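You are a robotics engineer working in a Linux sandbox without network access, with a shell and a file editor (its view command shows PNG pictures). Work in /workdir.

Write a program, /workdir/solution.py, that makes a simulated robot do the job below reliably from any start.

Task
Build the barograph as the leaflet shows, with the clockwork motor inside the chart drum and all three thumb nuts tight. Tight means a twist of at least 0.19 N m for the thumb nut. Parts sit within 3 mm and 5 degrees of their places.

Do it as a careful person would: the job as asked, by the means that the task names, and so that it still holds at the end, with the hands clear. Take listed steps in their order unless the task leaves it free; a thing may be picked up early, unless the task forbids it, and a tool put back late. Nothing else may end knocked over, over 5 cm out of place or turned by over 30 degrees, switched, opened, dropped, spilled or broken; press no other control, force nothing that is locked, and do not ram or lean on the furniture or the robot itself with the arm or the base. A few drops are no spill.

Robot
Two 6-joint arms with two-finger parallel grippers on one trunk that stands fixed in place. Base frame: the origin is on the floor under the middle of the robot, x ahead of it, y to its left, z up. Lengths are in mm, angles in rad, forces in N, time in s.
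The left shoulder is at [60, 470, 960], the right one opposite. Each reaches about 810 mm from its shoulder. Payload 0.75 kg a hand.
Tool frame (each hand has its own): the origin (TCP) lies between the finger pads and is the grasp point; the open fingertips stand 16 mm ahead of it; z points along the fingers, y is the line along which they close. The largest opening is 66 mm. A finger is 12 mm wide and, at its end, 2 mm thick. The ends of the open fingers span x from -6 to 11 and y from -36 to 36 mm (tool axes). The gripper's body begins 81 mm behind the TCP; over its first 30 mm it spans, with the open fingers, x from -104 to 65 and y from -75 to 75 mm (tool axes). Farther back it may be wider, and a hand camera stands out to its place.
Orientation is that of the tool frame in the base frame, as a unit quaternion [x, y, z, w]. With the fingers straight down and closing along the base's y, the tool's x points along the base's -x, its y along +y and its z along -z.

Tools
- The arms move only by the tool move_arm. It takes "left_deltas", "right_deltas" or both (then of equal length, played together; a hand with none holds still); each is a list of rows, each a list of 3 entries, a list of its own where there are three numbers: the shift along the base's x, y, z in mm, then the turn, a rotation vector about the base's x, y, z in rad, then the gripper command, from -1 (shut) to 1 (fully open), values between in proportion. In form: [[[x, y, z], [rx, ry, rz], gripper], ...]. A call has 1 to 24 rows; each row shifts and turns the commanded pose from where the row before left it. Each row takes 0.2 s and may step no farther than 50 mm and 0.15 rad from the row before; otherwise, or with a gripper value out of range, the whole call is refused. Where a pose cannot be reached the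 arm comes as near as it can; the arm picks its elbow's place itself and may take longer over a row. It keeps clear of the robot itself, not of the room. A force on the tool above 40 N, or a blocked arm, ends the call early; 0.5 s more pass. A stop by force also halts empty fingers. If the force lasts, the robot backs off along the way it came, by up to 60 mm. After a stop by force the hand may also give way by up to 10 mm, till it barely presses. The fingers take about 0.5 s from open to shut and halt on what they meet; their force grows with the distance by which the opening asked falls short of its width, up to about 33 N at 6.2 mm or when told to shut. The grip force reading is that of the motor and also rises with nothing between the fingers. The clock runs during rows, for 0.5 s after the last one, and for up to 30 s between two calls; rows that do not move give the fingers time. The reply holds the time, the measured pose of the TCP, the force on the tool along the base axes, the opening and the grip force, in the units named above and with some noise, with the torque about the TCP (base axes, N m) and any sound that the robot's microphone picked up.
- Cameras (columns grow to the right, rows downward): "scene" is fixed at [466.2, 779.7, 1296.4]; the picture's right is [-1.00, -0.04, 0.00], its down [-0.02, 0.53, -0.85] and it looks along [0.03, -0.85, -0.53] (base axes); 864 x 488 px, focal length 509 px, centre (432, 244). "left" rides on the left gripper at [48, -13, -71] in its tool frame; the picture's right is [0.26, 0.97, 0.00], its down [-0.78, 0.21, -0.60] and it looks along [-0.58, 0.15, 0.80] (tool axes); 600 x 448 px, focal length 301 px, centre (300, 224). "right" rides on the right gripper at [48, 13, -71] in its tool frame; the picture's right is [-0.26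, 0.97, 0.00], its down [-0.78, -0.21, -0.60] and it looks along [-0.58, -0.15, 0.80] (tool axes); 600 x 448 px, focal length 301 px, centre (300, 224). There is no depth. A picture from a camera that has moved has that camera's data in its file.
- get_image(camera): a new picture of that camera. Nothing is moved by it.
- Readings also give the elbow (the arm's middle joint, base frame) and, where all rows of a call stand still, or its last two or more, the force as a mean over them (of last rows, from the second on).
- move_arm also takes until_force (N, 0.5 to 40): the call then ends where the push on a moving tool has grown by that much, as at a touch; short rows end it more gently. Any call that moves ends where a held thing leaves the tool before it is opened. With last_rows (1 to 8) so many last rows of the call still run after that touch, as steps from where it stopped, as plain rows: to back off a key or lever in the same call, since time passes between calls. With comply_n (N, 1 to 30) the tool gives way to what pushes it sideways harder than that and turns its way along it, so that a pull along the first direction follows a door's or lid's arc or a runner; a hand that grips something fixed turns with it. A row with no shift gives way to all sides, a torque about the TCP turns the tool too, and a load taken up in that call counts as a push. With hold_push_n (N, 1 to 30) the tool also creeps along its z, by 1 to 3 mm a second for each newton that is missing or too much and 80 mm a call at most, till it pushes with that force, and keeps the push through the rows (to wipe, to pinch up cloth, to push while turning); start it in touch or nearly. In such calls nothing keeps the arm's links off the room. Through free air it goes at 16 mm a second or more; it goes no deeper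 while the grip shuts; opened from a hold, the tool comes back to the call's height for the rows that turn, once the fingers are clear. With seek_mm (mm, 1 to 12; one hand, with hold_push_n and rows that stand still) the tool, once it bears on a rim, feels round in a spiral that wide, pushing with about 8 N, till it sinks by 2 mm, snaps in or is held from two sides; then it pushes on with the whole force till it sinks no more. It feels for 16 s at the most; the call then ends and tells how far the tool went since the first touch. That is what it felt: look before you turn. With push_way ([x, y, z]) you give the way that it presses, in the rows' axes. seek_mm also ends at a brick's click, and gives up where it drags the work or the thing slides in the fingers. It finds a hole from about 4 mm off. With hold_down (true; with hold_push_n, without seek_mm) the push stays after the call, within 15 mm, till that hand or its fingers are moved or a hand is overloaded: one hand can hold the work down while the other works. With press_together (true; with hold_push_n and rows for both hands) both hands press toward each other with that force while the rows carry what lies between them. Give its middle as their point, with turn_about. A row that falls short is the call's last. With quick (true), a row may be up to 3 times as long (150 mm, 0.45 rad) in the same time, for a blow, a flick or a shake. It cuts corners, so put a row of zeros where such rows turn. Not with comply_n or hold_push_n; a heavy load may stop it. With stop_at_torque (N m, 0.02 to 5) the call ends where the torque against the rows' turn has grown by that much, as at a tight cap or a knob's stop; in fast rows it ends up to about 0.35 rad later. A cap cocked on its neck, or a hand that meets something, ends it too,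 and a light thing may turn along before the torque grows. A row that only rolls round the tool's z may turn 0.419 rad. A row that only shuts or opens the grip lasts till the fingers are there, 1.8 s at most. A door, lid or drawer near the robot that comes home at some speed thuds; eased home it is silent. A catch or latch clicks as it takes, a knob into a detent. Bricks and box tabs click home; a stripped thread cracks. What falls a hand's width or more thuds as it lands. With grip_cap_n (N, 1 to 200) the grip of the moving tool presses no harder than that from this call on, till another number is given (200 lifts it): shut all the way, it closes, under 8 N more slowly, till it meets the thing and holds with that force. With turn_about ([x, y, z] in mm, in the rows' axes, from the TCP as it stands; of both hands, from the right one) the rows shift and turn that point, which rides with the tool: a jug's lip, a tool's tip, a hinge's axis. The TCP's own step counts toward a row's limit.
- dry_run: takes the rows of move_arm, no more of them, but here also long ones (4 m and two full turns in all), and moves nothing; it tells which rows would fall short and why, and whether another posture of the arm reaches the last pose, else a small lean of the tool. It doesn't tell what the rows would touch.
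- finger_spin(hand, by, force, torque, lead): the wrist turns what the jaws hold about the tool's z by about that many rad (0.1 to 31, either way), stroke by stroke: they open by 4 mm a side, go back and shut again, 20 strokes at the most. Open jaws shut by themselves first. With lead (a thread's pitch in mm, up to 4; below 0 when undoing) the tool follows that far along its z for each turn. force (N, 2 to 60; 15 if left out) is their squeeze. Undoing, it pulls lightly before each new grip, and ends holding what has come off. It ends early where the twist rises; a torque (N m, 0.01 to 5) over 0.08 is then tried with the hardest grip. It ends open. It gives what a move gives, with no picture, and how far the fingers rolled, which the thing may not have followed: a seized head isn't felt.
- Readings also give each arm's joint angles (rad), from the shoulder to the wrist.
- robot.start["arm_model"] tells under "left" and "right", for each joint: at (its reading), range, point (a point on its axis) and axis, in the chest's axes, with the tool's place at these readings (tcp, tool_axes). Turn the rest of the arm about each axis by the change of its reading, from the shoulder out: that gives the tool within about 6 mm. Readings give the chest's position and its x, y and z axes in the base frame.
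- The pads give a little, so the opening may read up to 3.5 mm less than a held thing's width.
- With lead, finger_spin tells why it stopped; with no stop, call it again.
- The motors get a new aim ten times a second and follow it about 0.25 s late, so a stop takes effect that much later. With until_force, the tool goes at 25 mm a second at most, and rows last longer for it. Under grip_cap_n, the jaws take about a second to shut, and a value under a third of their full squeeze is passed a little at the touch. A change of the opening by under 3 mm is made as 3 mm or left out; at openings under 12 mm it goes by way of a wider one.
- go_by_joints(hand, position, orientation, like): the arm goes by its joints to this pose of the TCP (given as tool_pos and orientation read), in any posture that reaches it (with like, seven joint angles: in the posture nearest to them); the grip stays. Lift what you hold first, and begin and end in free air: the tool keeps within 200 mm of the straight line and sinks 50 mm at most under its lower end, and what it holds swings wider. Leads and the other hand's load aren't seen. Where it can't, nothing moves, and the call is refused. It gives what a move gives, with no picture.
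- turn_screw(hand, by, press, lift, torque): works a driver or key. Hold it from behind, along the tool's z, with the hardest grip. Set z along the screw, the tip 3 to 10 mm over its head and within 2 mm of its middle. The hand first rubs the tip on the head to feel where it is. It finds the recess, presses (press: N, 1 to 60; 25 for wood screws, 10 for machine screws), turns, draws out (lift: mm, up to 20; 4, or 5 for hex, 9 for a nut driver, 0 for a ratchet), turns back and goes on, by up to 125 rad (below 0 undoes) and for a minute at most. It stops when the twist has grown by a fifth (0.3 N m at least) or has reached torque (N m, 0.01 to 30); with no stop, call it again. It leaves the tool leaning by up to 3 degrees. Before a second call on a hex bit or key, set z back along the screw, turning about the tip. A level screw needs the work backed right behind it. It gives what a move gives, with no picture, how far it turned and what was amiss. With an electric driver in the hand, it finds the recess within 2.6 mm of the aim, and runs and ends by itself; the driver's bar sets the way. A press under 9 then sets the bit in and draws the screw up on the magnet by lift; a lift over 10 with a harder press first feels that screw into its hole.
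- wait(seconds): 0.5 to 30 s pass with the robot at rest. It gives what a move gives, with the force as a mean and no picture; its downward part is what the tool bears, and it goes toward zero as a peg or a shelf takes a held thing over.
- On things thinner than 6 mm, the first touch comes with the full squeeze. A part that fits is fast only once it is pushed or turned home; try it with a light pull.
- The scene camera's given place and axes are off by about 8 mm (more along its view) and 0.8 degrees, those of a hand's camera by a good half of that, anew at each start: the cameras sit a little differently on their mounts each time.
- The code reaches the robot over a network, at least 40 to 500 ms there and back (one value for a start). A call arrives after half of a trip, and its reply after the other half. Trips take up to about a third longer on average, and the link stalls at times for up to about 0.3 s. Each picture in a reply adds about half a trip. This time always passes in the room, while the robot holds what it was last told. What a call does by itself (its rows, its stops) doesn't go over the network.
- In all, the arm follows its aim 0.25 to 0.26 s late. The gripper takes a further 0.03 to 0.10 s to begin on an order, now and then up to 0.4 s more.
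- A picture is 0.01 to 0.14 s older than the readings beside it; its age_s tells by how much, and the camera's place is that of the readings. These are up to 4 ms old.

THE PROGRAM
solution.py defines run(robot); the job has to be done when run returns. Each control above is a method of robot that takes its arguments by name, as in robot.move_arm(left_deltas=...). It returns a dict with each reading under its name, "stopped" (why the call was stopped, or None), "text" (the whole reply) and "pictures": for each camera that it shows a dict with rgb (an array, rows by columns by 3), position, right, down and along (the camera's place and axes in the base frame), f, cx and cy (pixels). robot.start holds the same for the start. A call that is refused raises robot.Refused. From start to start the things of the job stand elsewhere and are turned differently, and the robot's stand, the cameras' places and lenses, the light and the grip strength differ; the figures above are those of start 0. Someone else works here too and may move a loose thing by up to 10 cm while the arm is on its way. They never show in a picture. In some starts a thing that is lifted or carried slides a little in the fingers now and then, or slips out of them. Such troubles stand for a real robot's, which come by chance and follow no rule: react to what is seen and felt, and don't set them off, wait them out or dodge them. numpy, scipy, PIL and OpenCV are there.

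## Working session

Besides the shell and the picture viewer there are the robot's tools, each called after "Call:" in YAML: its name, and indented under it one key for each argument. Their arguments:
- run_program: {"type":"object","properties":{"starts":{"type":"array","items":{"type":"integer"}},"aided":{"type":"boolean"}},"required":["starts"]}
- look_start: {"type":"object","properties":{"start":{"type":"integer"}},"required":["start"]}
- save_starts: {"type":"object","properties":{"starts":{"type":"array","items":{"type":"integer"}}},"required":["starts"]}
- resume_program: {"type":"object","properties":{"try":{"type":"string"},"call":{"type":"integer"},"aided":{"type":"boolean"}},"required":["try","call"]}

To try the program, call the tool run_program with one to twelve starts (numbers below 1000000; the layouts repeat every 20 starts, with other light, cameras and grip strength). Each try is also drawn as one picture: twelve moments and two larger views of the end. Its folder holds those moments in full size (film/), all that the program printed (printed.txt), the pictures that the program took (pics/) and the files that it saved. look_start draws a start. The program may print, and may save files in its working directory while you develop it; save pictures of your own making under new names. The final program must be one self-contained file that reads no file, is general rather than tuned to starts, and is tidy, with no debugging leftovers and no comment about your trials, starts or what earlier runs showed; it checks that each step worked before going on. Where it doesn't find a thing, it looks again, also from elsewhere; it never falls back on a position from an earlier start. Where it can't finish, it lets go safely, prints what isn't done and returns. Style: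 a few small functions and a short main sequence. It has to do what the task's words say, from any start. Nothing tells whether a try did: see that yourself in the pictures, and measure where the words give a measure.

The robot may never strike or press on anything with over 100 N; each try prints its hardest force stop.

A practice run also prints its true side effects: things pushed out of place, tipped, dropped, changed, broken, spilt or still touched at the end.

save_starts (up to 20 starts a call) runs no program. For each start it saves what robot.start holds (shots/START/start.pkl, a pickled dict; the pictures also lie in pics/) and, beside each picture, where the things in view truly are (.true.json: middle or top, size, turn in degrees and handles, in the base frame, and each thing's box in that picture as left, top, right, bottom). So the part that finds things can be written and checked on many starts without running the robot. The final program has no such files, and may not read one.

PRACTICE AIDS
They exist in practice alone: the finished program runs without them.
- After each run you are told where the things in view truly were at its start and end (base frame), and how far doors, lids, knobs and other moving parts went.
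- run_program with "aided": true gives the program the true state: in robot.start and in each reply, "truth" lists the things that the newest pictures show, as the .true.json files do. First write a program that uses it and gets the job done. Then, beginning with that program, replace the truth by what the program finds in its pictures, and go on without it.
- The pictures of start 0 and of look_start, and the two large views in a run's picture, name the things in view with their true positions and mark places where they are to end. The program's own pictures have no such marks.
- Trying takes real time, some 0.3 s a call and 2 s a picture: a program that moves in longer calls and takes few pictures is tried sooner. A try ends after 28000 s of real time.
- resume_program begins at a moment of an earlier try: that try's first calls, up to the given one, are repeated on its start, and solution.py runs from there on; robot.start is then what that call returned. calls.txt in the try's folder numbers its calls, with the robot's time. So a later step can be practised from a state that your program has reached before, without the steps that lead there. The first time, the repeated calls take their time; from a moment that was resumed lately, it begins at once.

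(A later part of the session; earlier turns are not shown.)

View /tmp/m.png

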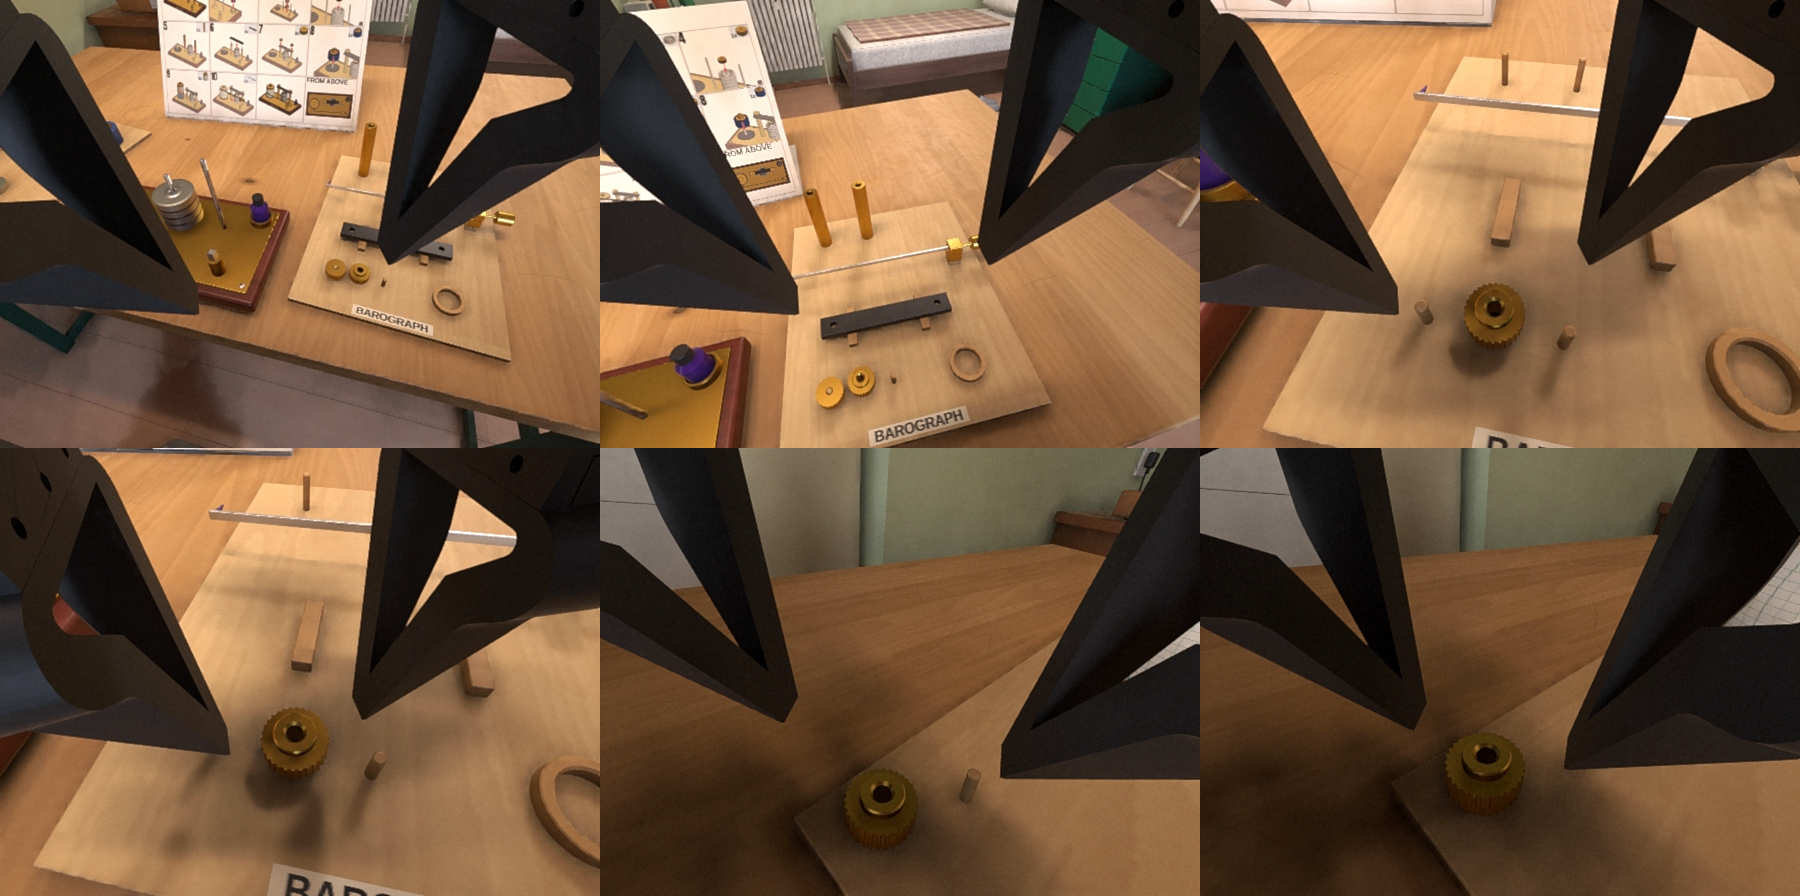

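```bash
cd /workdir; wc -l src/*.py; cat src/a_geo.py src/b_vis.py src/c_shapes.py
```

```text
   87 src/a_geo.py
  181 src/b_vis.py
   71 src/c_shapes.py
  179 src/d_arm.py
   69 src/e_cal.py
   83 src/f_find.py
   65 src/f_plan.py
  358 src/g_work.py
   11 src/z_run.py
 1104 total
from collections import namedtuple
from contextlib import suppress

import cv2
import numpy as np
from numpy.linalg import inv, norm
from scipy.optimize import least_squares, nnls
from scipy.spatial import ConvexHull
from scipy.spatial.transform import Rotation

X, Y, Z = np.eye(3)
DEG = np.pi / 180


# ---------------------------------------------------------------- poses (4 x 4, mm)

def pose(place=(0, 0, 0), turn=(0, 0, 0)):
    """Pose(s) from a place and a rotation vector."""
    place, turn = np.broadcast_arrays(np.asarray(place, float), np.asarray(turn, float))
    out = np.zeros(place.shape[:-1] + (4, 4))
    out[..., :3, :3] = Rotation.from_rotvec(turn.reshape(-1, 3).copy()).as_matrix().reshape(place.shape + (3,))
    out[..., :3, 3], out[..., 3, 3] = place, 1
    return out


def spin(axis, angle):
    return pose(turn=np.multiply.outer(angle, axis))


def from_six(six):
    return pose(six[..., :3], six[..., 3:])


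def to_six(frame):
    return np.concatenate([frame[..., :3, 3], Rotation.from_matrix(frame[..., :3, :3]).as_rotvec()], -1)


def carry(frame, points):
    return np.asarray(points) @ np.swapaxes(frame[..., :3, :3], -1, -2) + frame[..., None, :3, 3]


def upright(frame):
    return pose(frame[:3, 3], yaw(frame) * Z)


def yaw(frame):
    return np.arctan2(frame[1, 0], frame[0, 0])


def doubt(*sigmas):
    return np.diag(np.square(sigmas))


def tool_pose(place, heading, lean):
    """Fingers down, then leaning forward by `lean` toward the compass `heading`; they close level."""
    return pose(place, heading * Z) @ spin(Y, np.pi - lean)


# ---------------------------------------------------------------- the arms' geometry

UPPER_ARM, FOREARM, HAND, ELBOW_OFFSET = 305.9, 300.0, 199.7, 0.1974
SHOULDER = {'left': np.array([60, 470, 960.]), 'right': np.array([60, -470, 960.])}
MIRROR = {'left': -1, 'right': 1}


def forward(side, joints):
    """Tool pose(s) at these six joint angles."""
    q, s = np.moveaxis(joints, -1, 0), MIRROR[side]
    return (pose(SHOULDER[side]) @ spin(Z, s * q[0]) @ spin(Y, q[1] + ELBOW_OFFSET) @ pose(UPPER_ARM * Z)
            @ spin(Y, q[2] - ELBOW_OFFSET) @ pose(FOREARM * Z) @ spin(Z, s * q[3]) @ spin(Y, q[4])
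            @ spin(Z, s * q[5]) @ pose(HAND * Z))


def wrist(side, tool):
    return tool[..., :3, 3] - HAND * tool[..., :3, 2] - SHOULDER[side]


def backward(side, tool):
    """Joint angles (elbow up) for tool pose(s)."""
    w, s = wrist(side, tool), MIRROR[side]
    bend = np.arccos(np.clip(((w * w).sum(-1) - UPPER_ARM**2 - FOREARM**2) / (2 * UPPER_ARM * FOREARM), -1, 1))
    waist = np.arctan2(w[..., 1], w[..., 0])
    rise = (np.arctan2(norm(w[..., :2], axis=-1), w[..., 2])
            - np.arctan2(FOREARM * np.sin(bend), UPPER_ARM + FOREARM * np.cos(bend)))
    m = np.moveaxis(inv(spin(Z, waist) @ spin(Y, rise + bend)) @ tool, (-2, -1), (0, 1))
    return np.stack([s * waist, rise - ELBOW_OFFSET, bend + ELBOW_OFFSET, s * np.arctan2(m[1, 2], m[0, 2]),
                     np.arccos(m[2, 2].clip(-1, 1)), s * np.arctan2(m[2, 1], -m[2, 0])], -1)

# ---------------------------------------------------------------- shapes made of convex solids

ANY, ON_RED, RED, DARK = range(4)   # an outline shows as any change, or as this relative change of colour
TINTS = np.array([[0, 0, 0], [-3, 3, 0], [3, -3, 0], [-.6, -.6, -.6]], 'f4')


class Solid:
    """A convex body: corners, face planes, and points along its edges with the faces that meet there."""

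    def __init__(self, corners, tint=ANY, show='all'):
        hull = ConvexHull(corners)
        self.corners, self.planes = hull.points, np.unique(hull.equations.round(4), axis=0)
        self.tint, self.show = tint, show
        face, corner = np.nonzero(hull.neighbors > np.arange(len(hull.neighbors))[:, None])
        one, two = hull.equations[face, :3], hull.equations[hull.neighbors[face, corner], :3]
        a, b = (hull.points[hull.simplices[face, (corner + k) % 3]] for k in (1, 2))
        kind = np.where(abs(a - b)[:, 2] > 0.01, 'side', np.where(a[:, 2] > hull.points[:, 2].mean(), 'top', 'foot'))
        count = np.ceil(norm(a - b, axis=1) / 4).astype(int)
        count *= ((one * two).sum(1) < 0.9999) & np.array([show == 'all' or k in show for k in kind])
        i = np.repeat(np.arange(len(count)), count)
        along = (np.arange(len(i)) - np.repeat(np.cumsum(count) - count, count) + 0.5) / count[i]
        self.edges = np.c_[a[i] + along[:, None] * (b - a)[i], one[i], two[i],
                           norm(a - b, axis=1)[i] / count[i], np.full(len(i), tint)]

    def moved(self, frame):
        return Solid(carry(frame, self.corners), self.tint, self.show)


def rod(radius, z0, z1, at=(0, 0), top_radius=None, **looks):
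    a = np.linspace(0, 2 * np.pi, 24 + 4 * int(radius / 5), endpoint=False)
    return Solid(np.vstack([np.c_[at[0] + r * np.cos(a), at[1] + r * np.sin(a), z + 0 * a]
                            for r, z in ((radius, z0), (top_radius or radius, z1))]), **looks)


def block(half_x, half_y, z0, z1, at=(0, 0), rounding=0, **looks):
    corner = np.unique(rounding * (1 - np.array([X, Y, Z, *(1 - np.eye(3)) / 2**0.5])), axis=0)
    return Solid([(at[0] + x * (half_x - a), at[1] + y * (half_y - b), z)
                  for x in (-1, 1) for y in (-1, 1) for a, b, c in corner for z in (z0 + c, z1 - c)], **looks)


def outline(shape, eye):
    """The edge points of a shape that are seen from `eye`: place, direction, length, tint."""
    e = np.vstack([s.edges for s in shape])
    one, two = (((eye - e[:, :3]) * e[:, k:k + 3]).sum(1) > 0 for k in (3, 6))
    crease = ((e[:, 3:6] * e[:, 6:9]).sum(1) < 0.8) & (e[:, 10] < ON_RED)
    way = np.cross(e[:, 3:6], e[:, 6:9]) * np.where(one, 1, -1)[:, None]
    e = np.c_[e[:, :3], way / norm(way, axis=1, keepdims=True), e[:, 9:]][(one != two) | (one & crease)]
    for s in shape:
        at_point = e[:, :3] @ s.planes[:, :3].T + s.planes[:, 3] + 0.1
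        slope = s.planes[:, :3] @ eye + s.planes[:, 3] + 0.1 - at_point
        crossing = -at_point / np.where(abs(slope) < 1e-9, 1e-9, slope)
        e = e[np.where(slope < 0, crossing, 0).max(1).clip(0) >= np.where(slope >= 0, crossing, 1).min(1)]
    return e


# ---------------------------------------------------------------- fitting a shape to a picture

COS, SIN = (f(np.arange(16, dtype='f4') * np.pi / 8) for f in (np.cos, np.sin))


def contrast(change, tint):
    grey = change.mean(-1, keepdims=True)
    return np.where(tint.any(-1), (change * tint).sum(-1).clip(0), norm(2 * change - grey, axis=-1))


class View:
    """A picture as colour gradients, with a mask of what the fingers and their load leave free."""

    def __init__(self, picture):
        self.rgb, self.focal = picture['rgb'], float(picture['f'])
        self.middle = float(picture['cx']) - 0.5, float(picture['cy']) - 0.5
        smooth, self.level = (cv2.GaussianBlur(self.rgb.astype('f4') + 20, (0, 0), blur) for blur in (0.9, 2))
        self.slopes = [cv2.Sobel(smooth, -1, dx, 1 - dx, scale=1 / 8) for dx in (1, 0)]
        self.free = np.pad(np.ones(np.array(self.rgb.shape[:2]) - 6, 'f4'), 3)
        self.fields = {}

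    def pixels(self, points):
        return points[..., :2] / points[..., 2:].clip(3) * self.focal + self.middle

    def cover(self, solids, frame, margin):
        for s in solids:
            hull = cv2.convexHull(self.pixels(carry(frame, s.corners)).round().astype('i4'))
            cv2.fillConvexPoly(self.free, hull, 0)
            cv2.polylines(self.free, [hull], True, 0, 2 * margin)
        self.fields = {}

    def project(self, edges, frame):
        """Pixel, inward normal and weight of each edge point, for pose(s) in the camera's frame."""
        rows = np.moveaxis(frame[..., :3, :], -2, 0).astype(edges.dtype)
        (x, y, z), (dx, dy, dz) = rows[..., :3] @ edges[:, :3].T + rows[..., 3:], rows[..., :3] @ edges[:, 3:6].T
        z = z.clip(3)
        x, y = x / z, y / z
        nx, ny = dy - y * dz, x * dz - dx
        size = np.sqrt(nx * nx + ny * ny) + 1e-9
        return (np.moveaxis([x * self.focal + self.middle[0], y * self.focal + self.middle[1]], 0, -1),
                np.moveaxis([nx / size, ny / size], 0, -1), (size / z * edges[:, 6] * (self.focal / 4)).clip(0, 1))

    def edge_strength(self, tint):
        """How much edge lies at each pixel, from 0 to 1, for 16 directions."""
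        across, down = (slope.reshape(-1, 3).T / self.level.reshape(-1, 3).T for slope in self.slopes)
        if tint == ANY:
            a, d = (2 * slope - slope.mean(0) for slope in (across, down))
            e = np.sqrt(abs(np.c_[COS**2, 2 * COS * SIN, SIN**2] @ [(a * a).sum(0), (a * d).sum(0), (d * d).sum(0)]))
        else:
            e = (np.c_[COS, SIN] @ [TINTS[tint] @ across, TINTS[tint] @ down]).clip(0)
        e = [(e[k] - 1.5 * np.maximum(e[k - 4], e[k - 12])).clip(0)**2 for k in range(16)]
        return [(one / (one + 0.06**2)).reshape(self.free.shape) * self.free for one in e]

    def field(self, tint, blur):
        """How much more edge than usual lies near each pixel (or coarser cell), for 16 directions."""
        if (tint, 0) not in self.fields:
            self.fields[tint, 0] = self.edge_strength(tint)
        if (tint, blur) not in self.fields:
            cell = (blur + 1) // 2
            free, *planes = (cv2.resize(plane, None, None, 1 / cell, 1 / cell, cv2.INTER_AREA)
                             for plane in [self.free * blur**0.5] + self.fields[tint, 0])
            near = (cv2.GaussianBlur(plane, (0, 0), blur / cell) for plane in planes)
            self.fields[tint, blur] = np.array([(n - cv2.blur(n, (8 * blur // cell + 1,) * 2)) * free for n in near])
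        return self.fields[tint, blur]

    def score(self, edges, frames, blur):
        """For each pose: the edge found along the outline, and the length of outline in sight."""
        found, seen, cell = np.zeros(len(frames)), np.zeros(len(frames)), (blur + 1) // 2
        for tint in np.unique(edges[:, 7]):
            at, normal, weight = self.project(edges[edges[:, 7] == tint].astype('f4'), frames)
            col, row = ((at[..., k] + 0.5).clip(0, self.free.shape[1 - k] - 4).astype('i4') for k in (0, 1))
            way = (cv2.phase(normal[..., 0], normal[..., 1]) * (8 / np.pi) + 0.5).astype('i4') & 15
            weight *= self.free[row, col]
            found += (self.field(int(tint), blur)[way, row // cell, col // cell] * weight).sum(1)
            seen += weight.sum(1)
        return found, seen

    def search(self, shape, frame, basis, seed=0):
        """The likeliest offset, in units of `basis`, found by sampling ever closer round the best guesses."""
        rng, edges = np.random.default_rng(seed), outline(shape, inv(frame)[:3, 3])
        share = min(1, 200 / len(edges))
        edges = edges[rng.random(len(edges)) < share]
        guesses = rng.normal(size=(4000, len(basis)))
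        for blur in (8, 8, 4, 4, 2, 2, 1):
            merit = self.score(edges, frame @ from_six(guesses @ basis), blur)[0] - 0.2 * share * (guesses**2).sum(1)
            best = guesses[np.argsort(-merit)[:40]]
            steps = rng.multivariate_normal(0 * best[0], 0.4 * np.cov(best.T) + 1e-5 * np.eye(len(basis)), 1200)
            guesses = np.vstack([best, best[rng.integers(40, size=1200)] + steps * rng.uniform(.2, 1, (1200, 1))])
        return best[0]

    def nearest_edges(self, at, normal, tints, reach):
        """For each point: how far along its normal the best edge lies, how clear it is, and if it is in sight."""
        steps = np.arange(-reach, reach + 0.1, 0.5)
        change = 0
        for side in (-1.5, 0, 1.5):
            p = (at[:, None] + steps[:, None] * normal[:, None] + side * normal[:, None, ::-1] * [1, -1]).astype('f4')
            change += sum(cv2.remap(self.slopes[k], p, None, cv2.INTER_LINEAR) * normal[:, None, k:k + 1] for k in (0, 1))
        free = cv2.remap(self.free, p, None, cv2.INTER_NEAREST).min(1)
        level = cv2.remap(self.level, p, None, cv2.INTER_LINEAR, borderMode=cv2.BORDER_REPLICATE).mean(1, keepdims=True)
        g = contrast(change / level / 3, TINTS[tints.astype(int), None])
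        a, b, c = g[:, :-2], g[:, 1:-1], g[:, 2:]
        clear = b**2 / (b**2 + 0.04**2) * ((b > a) & (b >= c))
        offset = steps[1:-1] + (0.25 * (a - c) / np.minimum(a - 2 * b + c, -1e-6)).clip(-1, 1)
        pick = np.arange(len(at)), np.argmax(clear * np.exp(-(steps[1:-1] / reach)**2), 1)
        return offset[pick], clear[pick], free

    def fit(self, shape, frame, spread, wide=False, seed=0):
        """Fits a shape's pose in the camera's frame, given a guess and its covariance (in the shape's axes).
        Returns the pose, its covariance and the share of the visible outline that lies on edges."""
        basis = np.linalg.cholesky(spread + 1e-12 * np.eye(6)).T
        x = self.search(shape, frame, basis, seed) if wide else np.zeros(6)
        for reach in (3, 3, 2, 2, 2) if wide else (6, 5, 4, 3, 3, 2, 2):
            now = frame @ from_six(x @ basis)
            edges = outline(shape, inv(now)[:3, 3])
            at, normal, weight = self.project(edges, now)
            offset, clear, free = self.nearest_edges(at, normal, edges[:, 7], reach)
            nudged = self.project(edges, frame @ from_six((x + 1e-3 * np.eye(6)) @ basis))[0]
            slope, step = ((nudged - at) * normal).sum(-1).T / 1e-3, np.zeros(6)
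            for _ in range(6):
                trust = weight * free * clear / (1 + ((offset - slope @ step) / (0.4 * reach))**2)**2
                firmness = slope.T @ (slope * trust[:, None]) + np.eye(6)
                step = np.linalg.solve(firmness, slope.T @ (trust * offset) - x)
            x = x + step
        return frame @ from_six(x @ basis), basis.T @ inv(firmness) @ basis, trust.sum() / ((weight * free).sum() + 8)


# ---------------------------------------------------------------- the kit (origins: middle of the underside)

RODS = [(20, y) for y in (33, -25, -83)]
SPINDLE, WELL, POST = (3, 103), (45, -128), (-45, -105)
PLATE = 30
PLINTH = [block(78, 159.9, 5, 27.1, rounding=5, tint=RED), block(66.5, 148, 29.1, 29.3, tint=ON_RED),
          rod(13.8, PLATE, 38.3, RODS[1], 9.9), rod(35.9, PLATE, 33, SPINDLE, tint=DARK),
          rod(3.9, 33, 78.3, SPINDLE, show='top side'), rod(16.2, PLATE, 39.5, WELL),
          rod(8.3, PLATE, 56.2, POST), block(4.05, 4.05, 56, 67.8, POST)]
for place, height in zip(RODS, (144, 112, 144)):
    PLINTH += [rod(2.95, PLATE, height - 2, place, show='side'), rod(2.95, height - 2, height, place, 2, show='top side')]
PLINTH += [rod(3, PLATE, 30.4, place, show='top') for place in ((-58, -140), (-58, 140), (58, 140))]


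def bore(radius, z, at=(0, 0), tint=DARK):
    return rod(radius, z, z + 0.1, at, tint=tint, show='top')


class Part:
    """A thing's shape, the width and the height at which it is gripped, and where it was last seen."""

    def __init__(self, name, shape, width=0, grip=0, long=False):
        self.name, self.shape, self.width, self.grip, self.long = name, shape, width, grip, long
        self.height = max(s.corners[:, 2].max() for s in shape)
        self.pose = None


def kit():
    """The loose parts, the easiest to recognise first."""
    lying = pose(21 * Z, -np.pi / 2 * X)
    return [Part('drum', [rod(32.9, 0, 78, show=''), rod(33.15, 6, 72), rod(32.9, 78, 80, top_radius=30.9),
                          rod(10.8, 80, 96.6)], 21, 88),
            Part('motor', [rod(28.9, 0.4, 31.4), rod(21.4, 31, 33, show='top'), rod(10.7, 33, 48), bore(4.2, 48)], 21, 42),
            Part('beam', [block(10.7, 71.9, 0, 8, tint=DARK), *[bore(3.35, 8, (0, y), ANY) for y in (58, -58)]], 22, 3, True),
            Part('bottle', [rod(11.9, 0.8, 28.1), rod(11.9, 28.1, 34, top_radius=7.2, show='side'),
                            rod(7.4, 34, 45, show='side foot'), rod(7.4, 45, 46, top_radius=6.4, show='top side')], 24, 22),
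            *[Part('pillar', [rod(8.9, 0, 92), bore(3.3, 92)], 18, 72) for _ in range(2)],
            *[Part('nut', [rod(7.5, 0, 4, show='side foot'), rod(12.8, 4, 13.9), bore(3.3, 13.9, tint=ANY)], 26, 9) for _ in range(3)],
            *[Part('capsule', [rod(26, 1.5, 10.5), bore(3.5, 11.7)], 52, 6) for _ in range(5)],
            Part('pen', [block(8.1, 8, 0, 26)] + [s.moved(lying) for s in (
                rod(1.45, 8, 210), rod(1.7, -23, -8), rod(8.9, -41, -23), rod(7.9, -42, -41, top_radius=8.9))], 16, 14, True)]


# Where a part goes on the plinth; heights of its underside: when it enters, when it is let go, and in the end.
Seat = namedtuple('Seat', 'part place entry release height')
MOVEMENT = [Seat('bottle', WELL, 39.5, PLATE, PLATE),
            *[Seat('capsule', RODS[1], 112, max(80, height), height) for height in 38.3 + 12 * np.arange(5)],
            Seat('nut', RODS[1], 112, 104.3, 98.3),
            *[Seat('pillar', place, 144, PLATE, PLATE) for place in RODS[::2]],
            Seat('beam', RODS[1], 144, 122, 122),
            *[Seat('nut', place, 144, 136, 130) for place in RODS[::-2]]]
RECORDER = [Seat('motor', SPINDLE, 78.3, 33, 33), Seat('drum', SPINDLE, 64, 33, 33), Seat('pen', POST, 67.8, 56, 56)]
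SPARE = Seat('any', (-40, 20), PLATE, PLATE, PLATE)     # a free spot on the plate that both arms reach


def fingers(opening, whole=False):
    """Both fingers in the tool's frame: their straight ends, or all that the hand's camera sees of them."""
    cuts = [[(-0.64, 9.2, 0, 1.9, 16.3), (-18.1, 19.9, 4.7, 23.6, -35)]]
    if whole:
        cuts += [[(-18.1, 19.9, 4.7, 23.6, -35), (-27, 33, 2, 50, -50), (-27, 33, 2, 50, -60)]]
    return [Solid([(x, side * (y + opening / 2), z) for x0, x1, y0, y1, z in piece for x in (x0, x1) for y in (y0, y1)],
                  DARK, 'top side') for piece in cuts for side in (1, -1)]


def hand(opening):
    """The room that the gripper takes up, in the tool's frame."""
    cuts = (-6, 11, 3, 16.3), (-33, 30, 42, -81)
    return [Solid([(x, side * (y + opening / 2), z) for x0, x1, y1, z in cuts for x in (x0, x1) for y in (0, y1)])
            for side in (1, -1)] + [block(38, 75, -200, -81), block(84.5, 36, -200, -81, (-19.5, 0)),
                                    block(16, 30, -81, -68, (49, 0))]
```

```bash
cd /workdir; cat src/d_arm.py src/e_cal.py
```

```text
# ---------------------------------------------------------------- one arm

OPEN, REACH = 66, 592
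TABLE = 740
CLEAR = TABLE + 160     # a height above all that stands on the table
LAG = np.array([[2, 44, 13, 2, 5, 2], [-2, 4, -1, -2, -3, -2]]) / 1000   # joint minus command: falling, rising


class Trouble(Exception):
    """A step did not work."""


class Arm:
    """An arm commanded joint by joint, so that each joint's friction can be allowed for."""

    def __init__(self, robot, side):
        self.robot, self.side = robot, side
        self.offsets, self.mount, self.given_mount = np.zeros(6), None, None
        self.opening, self.held, self.stand, self.rising = OPEN, None, None, np.ones(6, bool)
        self.note(robot.start)

    def note(self, reply):
        self.reply, self.width = reply, reply[self.side + '_grip_width']
        self.read = pose(reply[self.side + '_tool_pos'], Rotation.from_quat(reply[self.side + '_orientation']).as_rotvec())
        self.joints = backward(self.side, self.read) + self.offsets
        self.tool = forward(self.side, self.joints)

    def command(self, joints, lag):
        """The reading to ask for, so that the joints come to rest where they are wanted."""
        return joints - self.offsets - lag * [1, norm(wrist(self.side, forward(self.side, joints))[:2]) / 490, 1, 1, 1, 1]

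    def relax(self):
        """Stays where it is without pushing. Stops and opening under load alter the command; this sets it anew."""
        self.want = self.peak = self.joints
        self.aim = self.command(self.joints, LAG.mean(0))
        tool = within_reach(self.side, forward(self.side, self.aim), REACH + 11)
        self.aim = backward(self.side, tool)
        self.note(self.robot.go_by_joints(hand=self.side, position=tool[:3, 3].tolist(),
                                          orientation=Rotation.from_matrix(tool[:3, :3]).as_quat().tolist(),
                                          like=list(self.reply[self.side + '_joint angles'])))

    def rows(self, path):
        """Rows that take the joints along a path."""
        rows, grip = [], 2 * self.opening / OPEN - 1
        for self.want in path:
            self.peak = np.where(self.rising == (self.want > self.peak), self.want, self.peak)
            turns = abs(self.want - self.peak) > 0.0015
            self.rising, self.peak = self.rising ^ turns, np.where(turns, self.want, self.peak)
            aim = self.command(self.want, np.where(self.rising, LAG[1], LAG[0]))
            old, new = forward(self.side, np.array([self.aim, aim]))
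            shift, turn = (new - old)[:3, 3], to_six(new @ inv(old))[3:]
            count = int(max(norm(shift) / 48, norm(turn) / 0.145)) + 1
            rows += [[(shift / count).tolist(), (turn / count).tolist(), grip]] * count
            self.aim = aim
        return rows

    def follow(self, tools, rest=1):
        path = list(backward(self.side, np.array(tools)))
        drive({self: self.rows(path + path[-1:] * rest)})

    def go(self, goal, pace=45):
        """Moves straight through free air, at most `pace` mm a row and easing out, to near a pose."""
        for _ in range(2):
            self.want = self.peak = self.joints
            shift, turn = (goal - self.tool)[:3, 3], to_six(goal @ inv(self.tool))[3:]
            count = int(1.5 * max(norm(shift), 300 * norm(turn)) / pace) + 1
            self.follow([pose(self.tool[:3, 3] + t * shift, t * turn) @ pose(turn=to_six(self.tool)[3:])
                         for t in np.sin(np.arange(1, count + 1) / count * np.pi / 2)])
            if norm((self.tool - goal)[:3, 3]) < 20:
                return
            self.relax()
        raise Trouble(f'the {self.side} arm does not get to {goal[:3, 3].round()}')

    def travel(self, goal):
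        """Up, across above everything, and to a pose."""
        height = CLEAR + (20 if self.held is None else norm(self.held[:3, 3]))
        for tool in (self.tool, goal):
            tool = within_reach(self.side, pose(max(0, height - tool[2, 3]) * Z) @ tool)
            if norm(tool - self.tool) > 12:
                self.go(tool, 35)
        if norm(goal - tool) > 1 or norm((goal - self.tool)[:3, :3]) > 0.1:
            self.go(goal, 20)

    def park(self):
        goal = tool_pose((330, -MIRROR[self.side] * 400, 1000), 0, 10 * DEG)
        if norm(goal - self.tool) > 40:
            self.travel(goal)

    def shift(self, by, pace=3, turn=0 * Z, about=0 * Z):
        """Shifts and turns the last command, so that joints that keep their way follow closely."""
        tool, count = forward(self.side, self.want), int(max(norm(by), 150 * norm(turn)) / pace) + 1
        self.follow([pose(about + t * by, t * turn) @ pose(-about) @ tool for t in np.arange(1, count + 1) / count])

    def creep(self, by, pace, turn, about, slack):
        """Like shift, but uses the slack (mm and rad, by axis) so that no joint has to turn back."""
        start, way = self.want, np.where(self.rising, 1, -1)
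        nudged = forward(self.side, start + 1e-5 * np.diag(way)) @ inv(forward(self.side, start))
        steps, misfit = nnls((to_six(pose(-about) @ nudged @ pose(about)) / 1e-5 / slack).T, np.r_[by, turn] / slack)
        if misfit > 2.5:
            return self.shift(by, pace, turn, about)
        count = int(norm(by) / pace) + 1
        self.follow(forward(self.side, start + np.outer(np.arange(1, count + 1) / count, way * steps)))

    def feel(self, twist):
        """Presses down lightly while the wrist sweeps the tool forward in a zigzag, so that a bore finds its rod."""
        tool, t = forward(self.side, self.want), np.arange(1, 23) / 22
        swings = np.c_[4 / HAND * np.sin(7 * np.pi * t), 5 / HAND / tool[2, 2] * t, twist * np.sin(4 * np.pi * t)]
        tools = tool @ pose(-HAND * Z, swings) @ pose(HAND * Z)
        tools[:, 2, 3] = tool[2, 3] - 3.5 * t
        self.follow(tools)

    def set_opening(self, opening):
        self.opening = float(min(opening, OPEN))
        drive({self: [[[0, 0, 0], [0, 0, 0], 2 * self.opening / OPEN - 1]]})

    def grip(self, width):
        self.set_opening(0)
        if not -4.5 < self.width - width < 2.5:
            raise Trouble(f'the {self.side} hand closed to {self.width:.0f} mm instead of {width} mm')

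    def let_go(self, opening):
        self.relax()
        self.held = None
        self.set_opening(opening)
        self.relax()

    def look(self, masked=True):
        """A picture, with the camera's pose, the tool's pose and the joints as read."""
        picture = self.robot.get_image(camera=self.side)['pictures'][self.side]
        given = pose(picture['position'], Rotation.from_matrix(
            np.transpose([picture[k] for k in ('right', 'down', 'along')])).as_rotvec())
        if self.mount is None:
            self.mount = self.given_mount = inv(self.read) @ given
        view = View(picture)
        view.read = backward(self.side, given @ inv(self.given_mount))
        view.tool = forward(self.side, view.read + self.offsets)
        view.camera = view.tool @ self.mount
        if masked:
            self.hide_fingers(view)
        return view

    def hide_fingers(self, view):
        view.cover(fingers(self.width, whole=True), inv(self.mount), 3)

    def look_at(self, target, heading, lean, distance, roll=0, masked=True):
        """A picture with a point between the open fingertips, from `distance` or as near as the arm reaches."""
        mirror = MIRROR[self.side] * DEG
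        tool = tool_pose((0, 0, 0), mirror * heading, lean * DEG) @ spin(Z, mirror * roll)
        eye = (self.mount if self.mount is not None else pose((48, 0, -71)))[:3, 3]
        ray = tool[:3, :3] @ ((8, 0, 16) - eye)
        tool[:3, 3] = target - tool[:3, :3] @ eye - distance * ray / norm(ray)
        tool[2, 3] = max(tool[2, 3], CLEAR + 20)
        self.opening = OPEN
        self.travel(within_reach(self.side, tool, REACH - 7))
        self.follow([forward(self.side, self.want)], rest=0)
        return self.look(masked)


def within_reach(side, tool, reach=REACH):
    """The pose, drawn in toward the shoulder as far as the arm needs."""
    w = wrist(side, tool)
    return pose(-w * [1, 1, 0] * max(0, 1 - np.sqrt(reach**2 - w[2]**2) / norm(w[:2]))) @ tool


def drive(rows):
    """Plays the rows of one arm, or of both together."""
    count = max(map(len, rows.values()))
    for first in range(0, count, 24):
        robot = next(iter(rows)).robot
        reply = robot.move_arm(**{arm.side + '_deltas': (own + [[[0, 0, 0], [0, 0, 0], own[-1][2]]] * count)
                                  [first:min(first + 24, count)] for arm, own in rows.items()})
        for arm in rows:
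            arm.note(reply)
        if reply['stopped']:
            for arm in rows:
                arm.relax()
            raise Trouble(reply['stopped'])


# ---------------------------------------------------------------- calibration on the plinth and the fingers

ARM_DOUBT = np.array([.03, .01, .01, .06, .015, .035, 6, 6, 6, .008, .008, .008])    # joints, camera mount
VIEWPOINTS = [(15, 28, 350, 0), (35, 20, 290, 20), (20, 40, 360, 60), (75, 45, 370, 60), (75, 20, 300, -20),
              (75, 25, 320, -40), (10, 35, 390, -60)]   # heading, lean, distance, roll


class Calibration:
    """Least squares for the plinth's place and heading, and each arm's joint offsets and camera mount."""

    def __init__(self, arms):
        self.arms, self.sightings = arms, []
        self.prior = np.r_[45, 60, 0.08, ARM_DOUBT, ARM_DOUBT]
        self.x, self.spread = np.zeros(27), np.diag(self.prior**2)

    def plinth(self, x):
        return pose((565 + x[0], -50 + x[1], TABLE), x[2] * Z)

    def expect(self, x, arm, joints):
        """The pose in the arm's camera of the plinth (or, without joints, of the fingers)."""
        own = x[3 + 12 * self.arms.index(arm):][:12]
        mount = from_six(own[6:]) @ arm.given_mount
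        return inv(mount) if joints is None else inv(forward(arm.side, joints + own[:6]) @ mount) @ self.plinth(x)

    def misfits(self, x):
        return [root @ to_six(back @ self.expect(x, arm, joints)) for arm, joints, back, root in self.sightings]

    def add(self, view, arm, shape, joints, noise):
        guess = self.expect(self.x, arm, joints)
        slope = np.array([to_six(inv(guess) @ self.expect(self.x + 1e-5 * e, arm, joints)) for e in np.eye(27)]) / 1e-5
        for seed in range(3):
            found, spread, share = view.fit(shape, guess, 2 * slope.T @ self.spread @ slope + 9 * noise, True, seed)
            if share > 0.4:
                self.sightings.append((arm, joints, inv(found), inv(np.linalg.cholesky(2 * spread + noise))))
                self.solve()
                return True
        return False

    def solve(self):
        result = least_squares(lambda x: np.concatenate(self.misfits(x) + [x / self.prior]), self.x,
                               loss='soft_l1', f_scale=2, x_scale=self.prior, max_nfev=12)
        self.x, self.spread = result.x, inv(result.jac.T @ result.jac)
        for arm, own in zip(self.arms, self.x[3:].reshape(2, 12)):
            if arm.given_mount is not None:
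                arm.offsets, arm.mount = own[:6], from_six(own[6:]) @ arm.given_mount
                arm.note(arm.reply)

    def look_round(self, arm, farther):
        """Looks at the plinth from several sides. Returns how often it was found."""
        seen = 0
        for heading, lean, distance, roll in VIEWPOINTS:
            view = arm.look_at(self.plinth(self.x)[:3, 3] + 50 * Z, heading, lean, distance + farther, roll, False)
            if seen < 3:
                self.add(view, arm, fingers(arm.width), None, doubt(.15, .15, .15, .002, .002, .002))
            arm.hide_fingers(view)
            seen += self.add(view, arm, PLINTH, view.read, doubt(.4, .4, .4, .0015, .0015, .0015))
        arm.park()
        return seen


def calibrate(arms):
    """Calibrates both arms and their cameras. Returns the plinth's pose."""
    for farther in (0, 30, 60):
        fit = Calibration(arms)
        if all(fit.look_round(arm, farther) >= 5 for arm in arms):
            return fit.plinth(fit.x)
    raise Trouble('the plinth is not found')
```

```bash
cd /workdir; cat src/f_find.py src/f_plan.py
```

```text
# ---------------------------------------------------------------- finding things

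CELL = 48
FOUND = 0.3     # the share of an outline that has to lie on edges


def locate(view, thing, spread, wider=None):
    """Refits a thing's pose to a picture; a search farther off has to do clearly better. Tells whether it was found."""
    guess = inv(view.camera) @ thing.pose
    found, _, share = view.fit(thing.shape, guess, spread)
    for seed, (reach, lead) in enumerate(((spread, 0.03), (6 * spread if wider is None else wider, 0.06))):
        other, _, better = view.fit(thing.shape, guess, reach, True, seed)
        if better > share + lead:
            found, share = other, better
    if share > FOUND:
        thing.pose = view.camera @ found
    return share > FOUND


def best_of(views, trials, blur):
    """For each trial (part, pose, offsets from it): the offset pose whose outline lies best on edges in all views."""
    sums = [np.zeros((2, len(offsets))) for _, _, offsets in trials]
    for view in views:
        for total, (part, middle, offsets) in zip(sums, trials):
            frame = inv(view.camera) @ middle
            if (abs(view.pixels(frame[:3, 3]) - view.middle) < np.add(view.middle, 30)).all():
                edges = outline(part.shape, inv(frame)[:3, 3])
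                edges = edges[norm(edges[:, :2], axis=1) < 75]
                stride = len(edges) // 60 + 1
                total += stride * np.array(view.score(edges[::stride], frame @ offsets, blur))
        view.fields.clear()
    merits = [found / (seen + 25) for found, seen in sums]
    return [(m.max(), part, middle @ offsets[m.argmax()]) for m, (part, middle, offsets) in zip(merits, trials)]


def candidates(views, kinds, middles):
    """Merit, part and pose of what may stand about, the best first: a grid search, then a fine one at each peak."""
    steps, trials, rng = np.arange(2 - CELL / 2, CELL / 2, 4), [], np.random.default_rng(0)
    for part in kinds:
        yaws = np.arange(-40, 41, 5) * DEG if part.long else [0]
        grid = from_six(np.array([(x, y, 0, 0, 0, angle) for x in steps for y in steps for angle in yaws]))
        trials += [(part, pose(middle), grid) for middle in middles]
    peaks = sorted(best_of(views, trials, 3), key=lambda peak: -peak[0])
    peaks = [peak for part in kinds for peak in [peak for peak in peaks if peak[1] is part][:40]]
    for blur, scale in ((2, 1), (1, 0.5), (1, 0.2)):
        peaks = best_of(views, [(part, frame, from_six(rng.normal(size=(400, 6)) * scale * [3, 3, 3, 0, 0, .04 * part.long]))
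                                for _, part, frame in peaks], blur)
    return sorted(peaks, key=lambda peak: -peak[0])


def footprint(part, frame):
    """Points along the middle of a part, and its half width."""
    corners = np.vstack([s.corners for s in part.shape])
    radius = corners[:, 0].max()
    along = np.linspace(corners[:, 1].min() + radius, corners[:, 1].max() - radius, 20)
    return carry(frame, np.outer(along, Y))[:, :2], radius


def overlap(one, two):
    return norm(one[0][:, None] - two[0], axis=-1).min() < one[1] + two[1] - 6


def find_parts(views, parts, middles):
    """Gives each part the best pose that no other part takes up, or None."""
    found, taken = candidates(views, {part.name: part for part in parts}.values(), middles), []
    for part in parts:
        part.pose = next((frame for merit, kind, frame in found if kind.name == part.name and merit > 0.085
                          and not any(overlap(footprint(part, frame), other) for other in taken)), None)
        if part.pose is not None:
            taken.append(footprint(part, part.pose))


def room_in_front(views, plinth):
    """The distance from the plinth's front to the table's edge."""
    edge = outline([block(0.01, 260, -0.1, 0, show='top')], 300 * Z)
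    shifts = from_six(np.array([(-78 - gap, 0, 0, 0, 0, angle) for gap in range(20, 200) for angle in np.arange(-4, 4.1, .5) * DEG]))
    merits = 0
    for view in views:
        merits += view.score(edge, inv(view.camera) @ pose(plinth[:3, 3]) @ shifts, 2)[0]
        view.fields.clear()
    return -78 - shifts[merits.argmax(), 0, 3]


# ---------------------------------------------------------------- choosing how to hold things

PAD = np.array([3.5, 0, 10])    # the point of the tool that is set on a part's grip point
HEADINGS, LEANS = np.arange(-120, 121, 7.5) * DEG, np.arange(0, 53, 2.5) * DEG


def grip_pose(point, heading, lean):
    tool = spin(Z, heading) @ spin(Y, np.pi - np.asarray(lean))
    tool[..., :3, 3] = point - tool[..., :3, :3] @ PAD
    return tool


def tip_depth(lean):
    """How far the fingertips reach below the grip point."""
    return 5.7 * np.sin(lean) + 6.3 * np.cos(lean)


def grip_point(part, frame, lean):
    """Where to grip a part: as low as it asks, but with the fingertips off the board."""
    floor = min(frame[2, 3], TABLE + 8) if frame[2, 3] < TABLE + 22 else frame[2, 3]
    return np.r_[frame[:2, 3], max(frame[2, 3] + part.grip, floor + tip_depth(lean) + 1.5)]


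def play(held, *sigmas):
    """The covariance of a held part's pose, from how far it may shift and turn about the pads in the tool's axes."""
    motions = to_six(inv(held) @ pose(PAD) @ from_six(1e-4 * np.diag(sigmas)) @ pose(-PAD) @ held) / 1e-4
    return motions.T @ motions


def surface(things):
    """Points on the things, in the base frame."""
    return np.vstack([carry(t.pose, np.vstack([s.corners, s.edges[:, :3]])) for t in things for s in t.shape])


def grip_costs(side, point, moves, opening, obstacles, headings):
    """For each lean and heading, how awkward it is to grip at `point` and make each of the straight moves."""
    tools = grip_pose(point, headings[None], LEANS[:, None])
    near = obstacles[(norm((obstacles - point)[:, :2], axis=1) < 220) & (obstacles[:, 2] > point[2] - 12)]
    near = np.unique((near / 2).round() * 2, axis=0)
    solids, room = hand(min(opening, OPEN)), np.full(tools.shape[:2], 12.)
    stretch = np.max([norm(wrist(side, pose(move) @ tools), axis=-1) for move in [0 * Z, *moves]], 0)
    for index in zip(*np.nonzero(stretch < REACH + 5)):
        points = carry(inv(tools[index]), near)
        room[index] = min([(points @ s.planes[:, :3].T + s.planes[:, 3]).max(1).min(initial=12) for s in solids]
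                          + [carry(tools[index], s.corners)[:, 2].min() - TABLE - 14 for s in solids[2:]])
    _, _, _, roll, pitch, twist = np.moveaxis(abs(backward(side, tools)), -1, 0)
    return (np.where(stretch < REACH + 5, (stretch - REACH + 12).clip(0)**2 / 40, np.inf) + (12 - room)**2 / 6
            + 4 * LEANS[:, None] + twist + 100 * (0.5 - pitch).clip(0) + 100 * (roll - 1.7).clip(0))


Plan = namedtuple('Plan', 'cost arm part lean pick_heading seat_heading')


def plan(arm, part, seat, plinth, obstacles):
    """One lean for picking and fitting, so that the part stays upright, and a heading for each."""
    tables, choices = [], []
    for frame, rise, opening in ((part.pose, part.height - part.grip + 35, part.width + 20),
                                 (plinth @ pose((*seat.place, seat.release)), seat.entry + 38 - seat.release, part.width + 10)):
        choices.append(np.array([yaw(frame) + MIRROR[arm.side] * np.pi / 2]) if part.long else HEADINGS)
        tables.append(grip_costs(arm.side, grip_point(part, frame, 0.6), [rise * Z], opening, obstacles, choices[-1]))
    total = sum(table.min(1) for table in tables)
    best = total.argmin()
    return Plan(total[best], arm, part, LEANS[best], *(c[table[best].argmin()] for c, table in zip(choices, tables)))
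```

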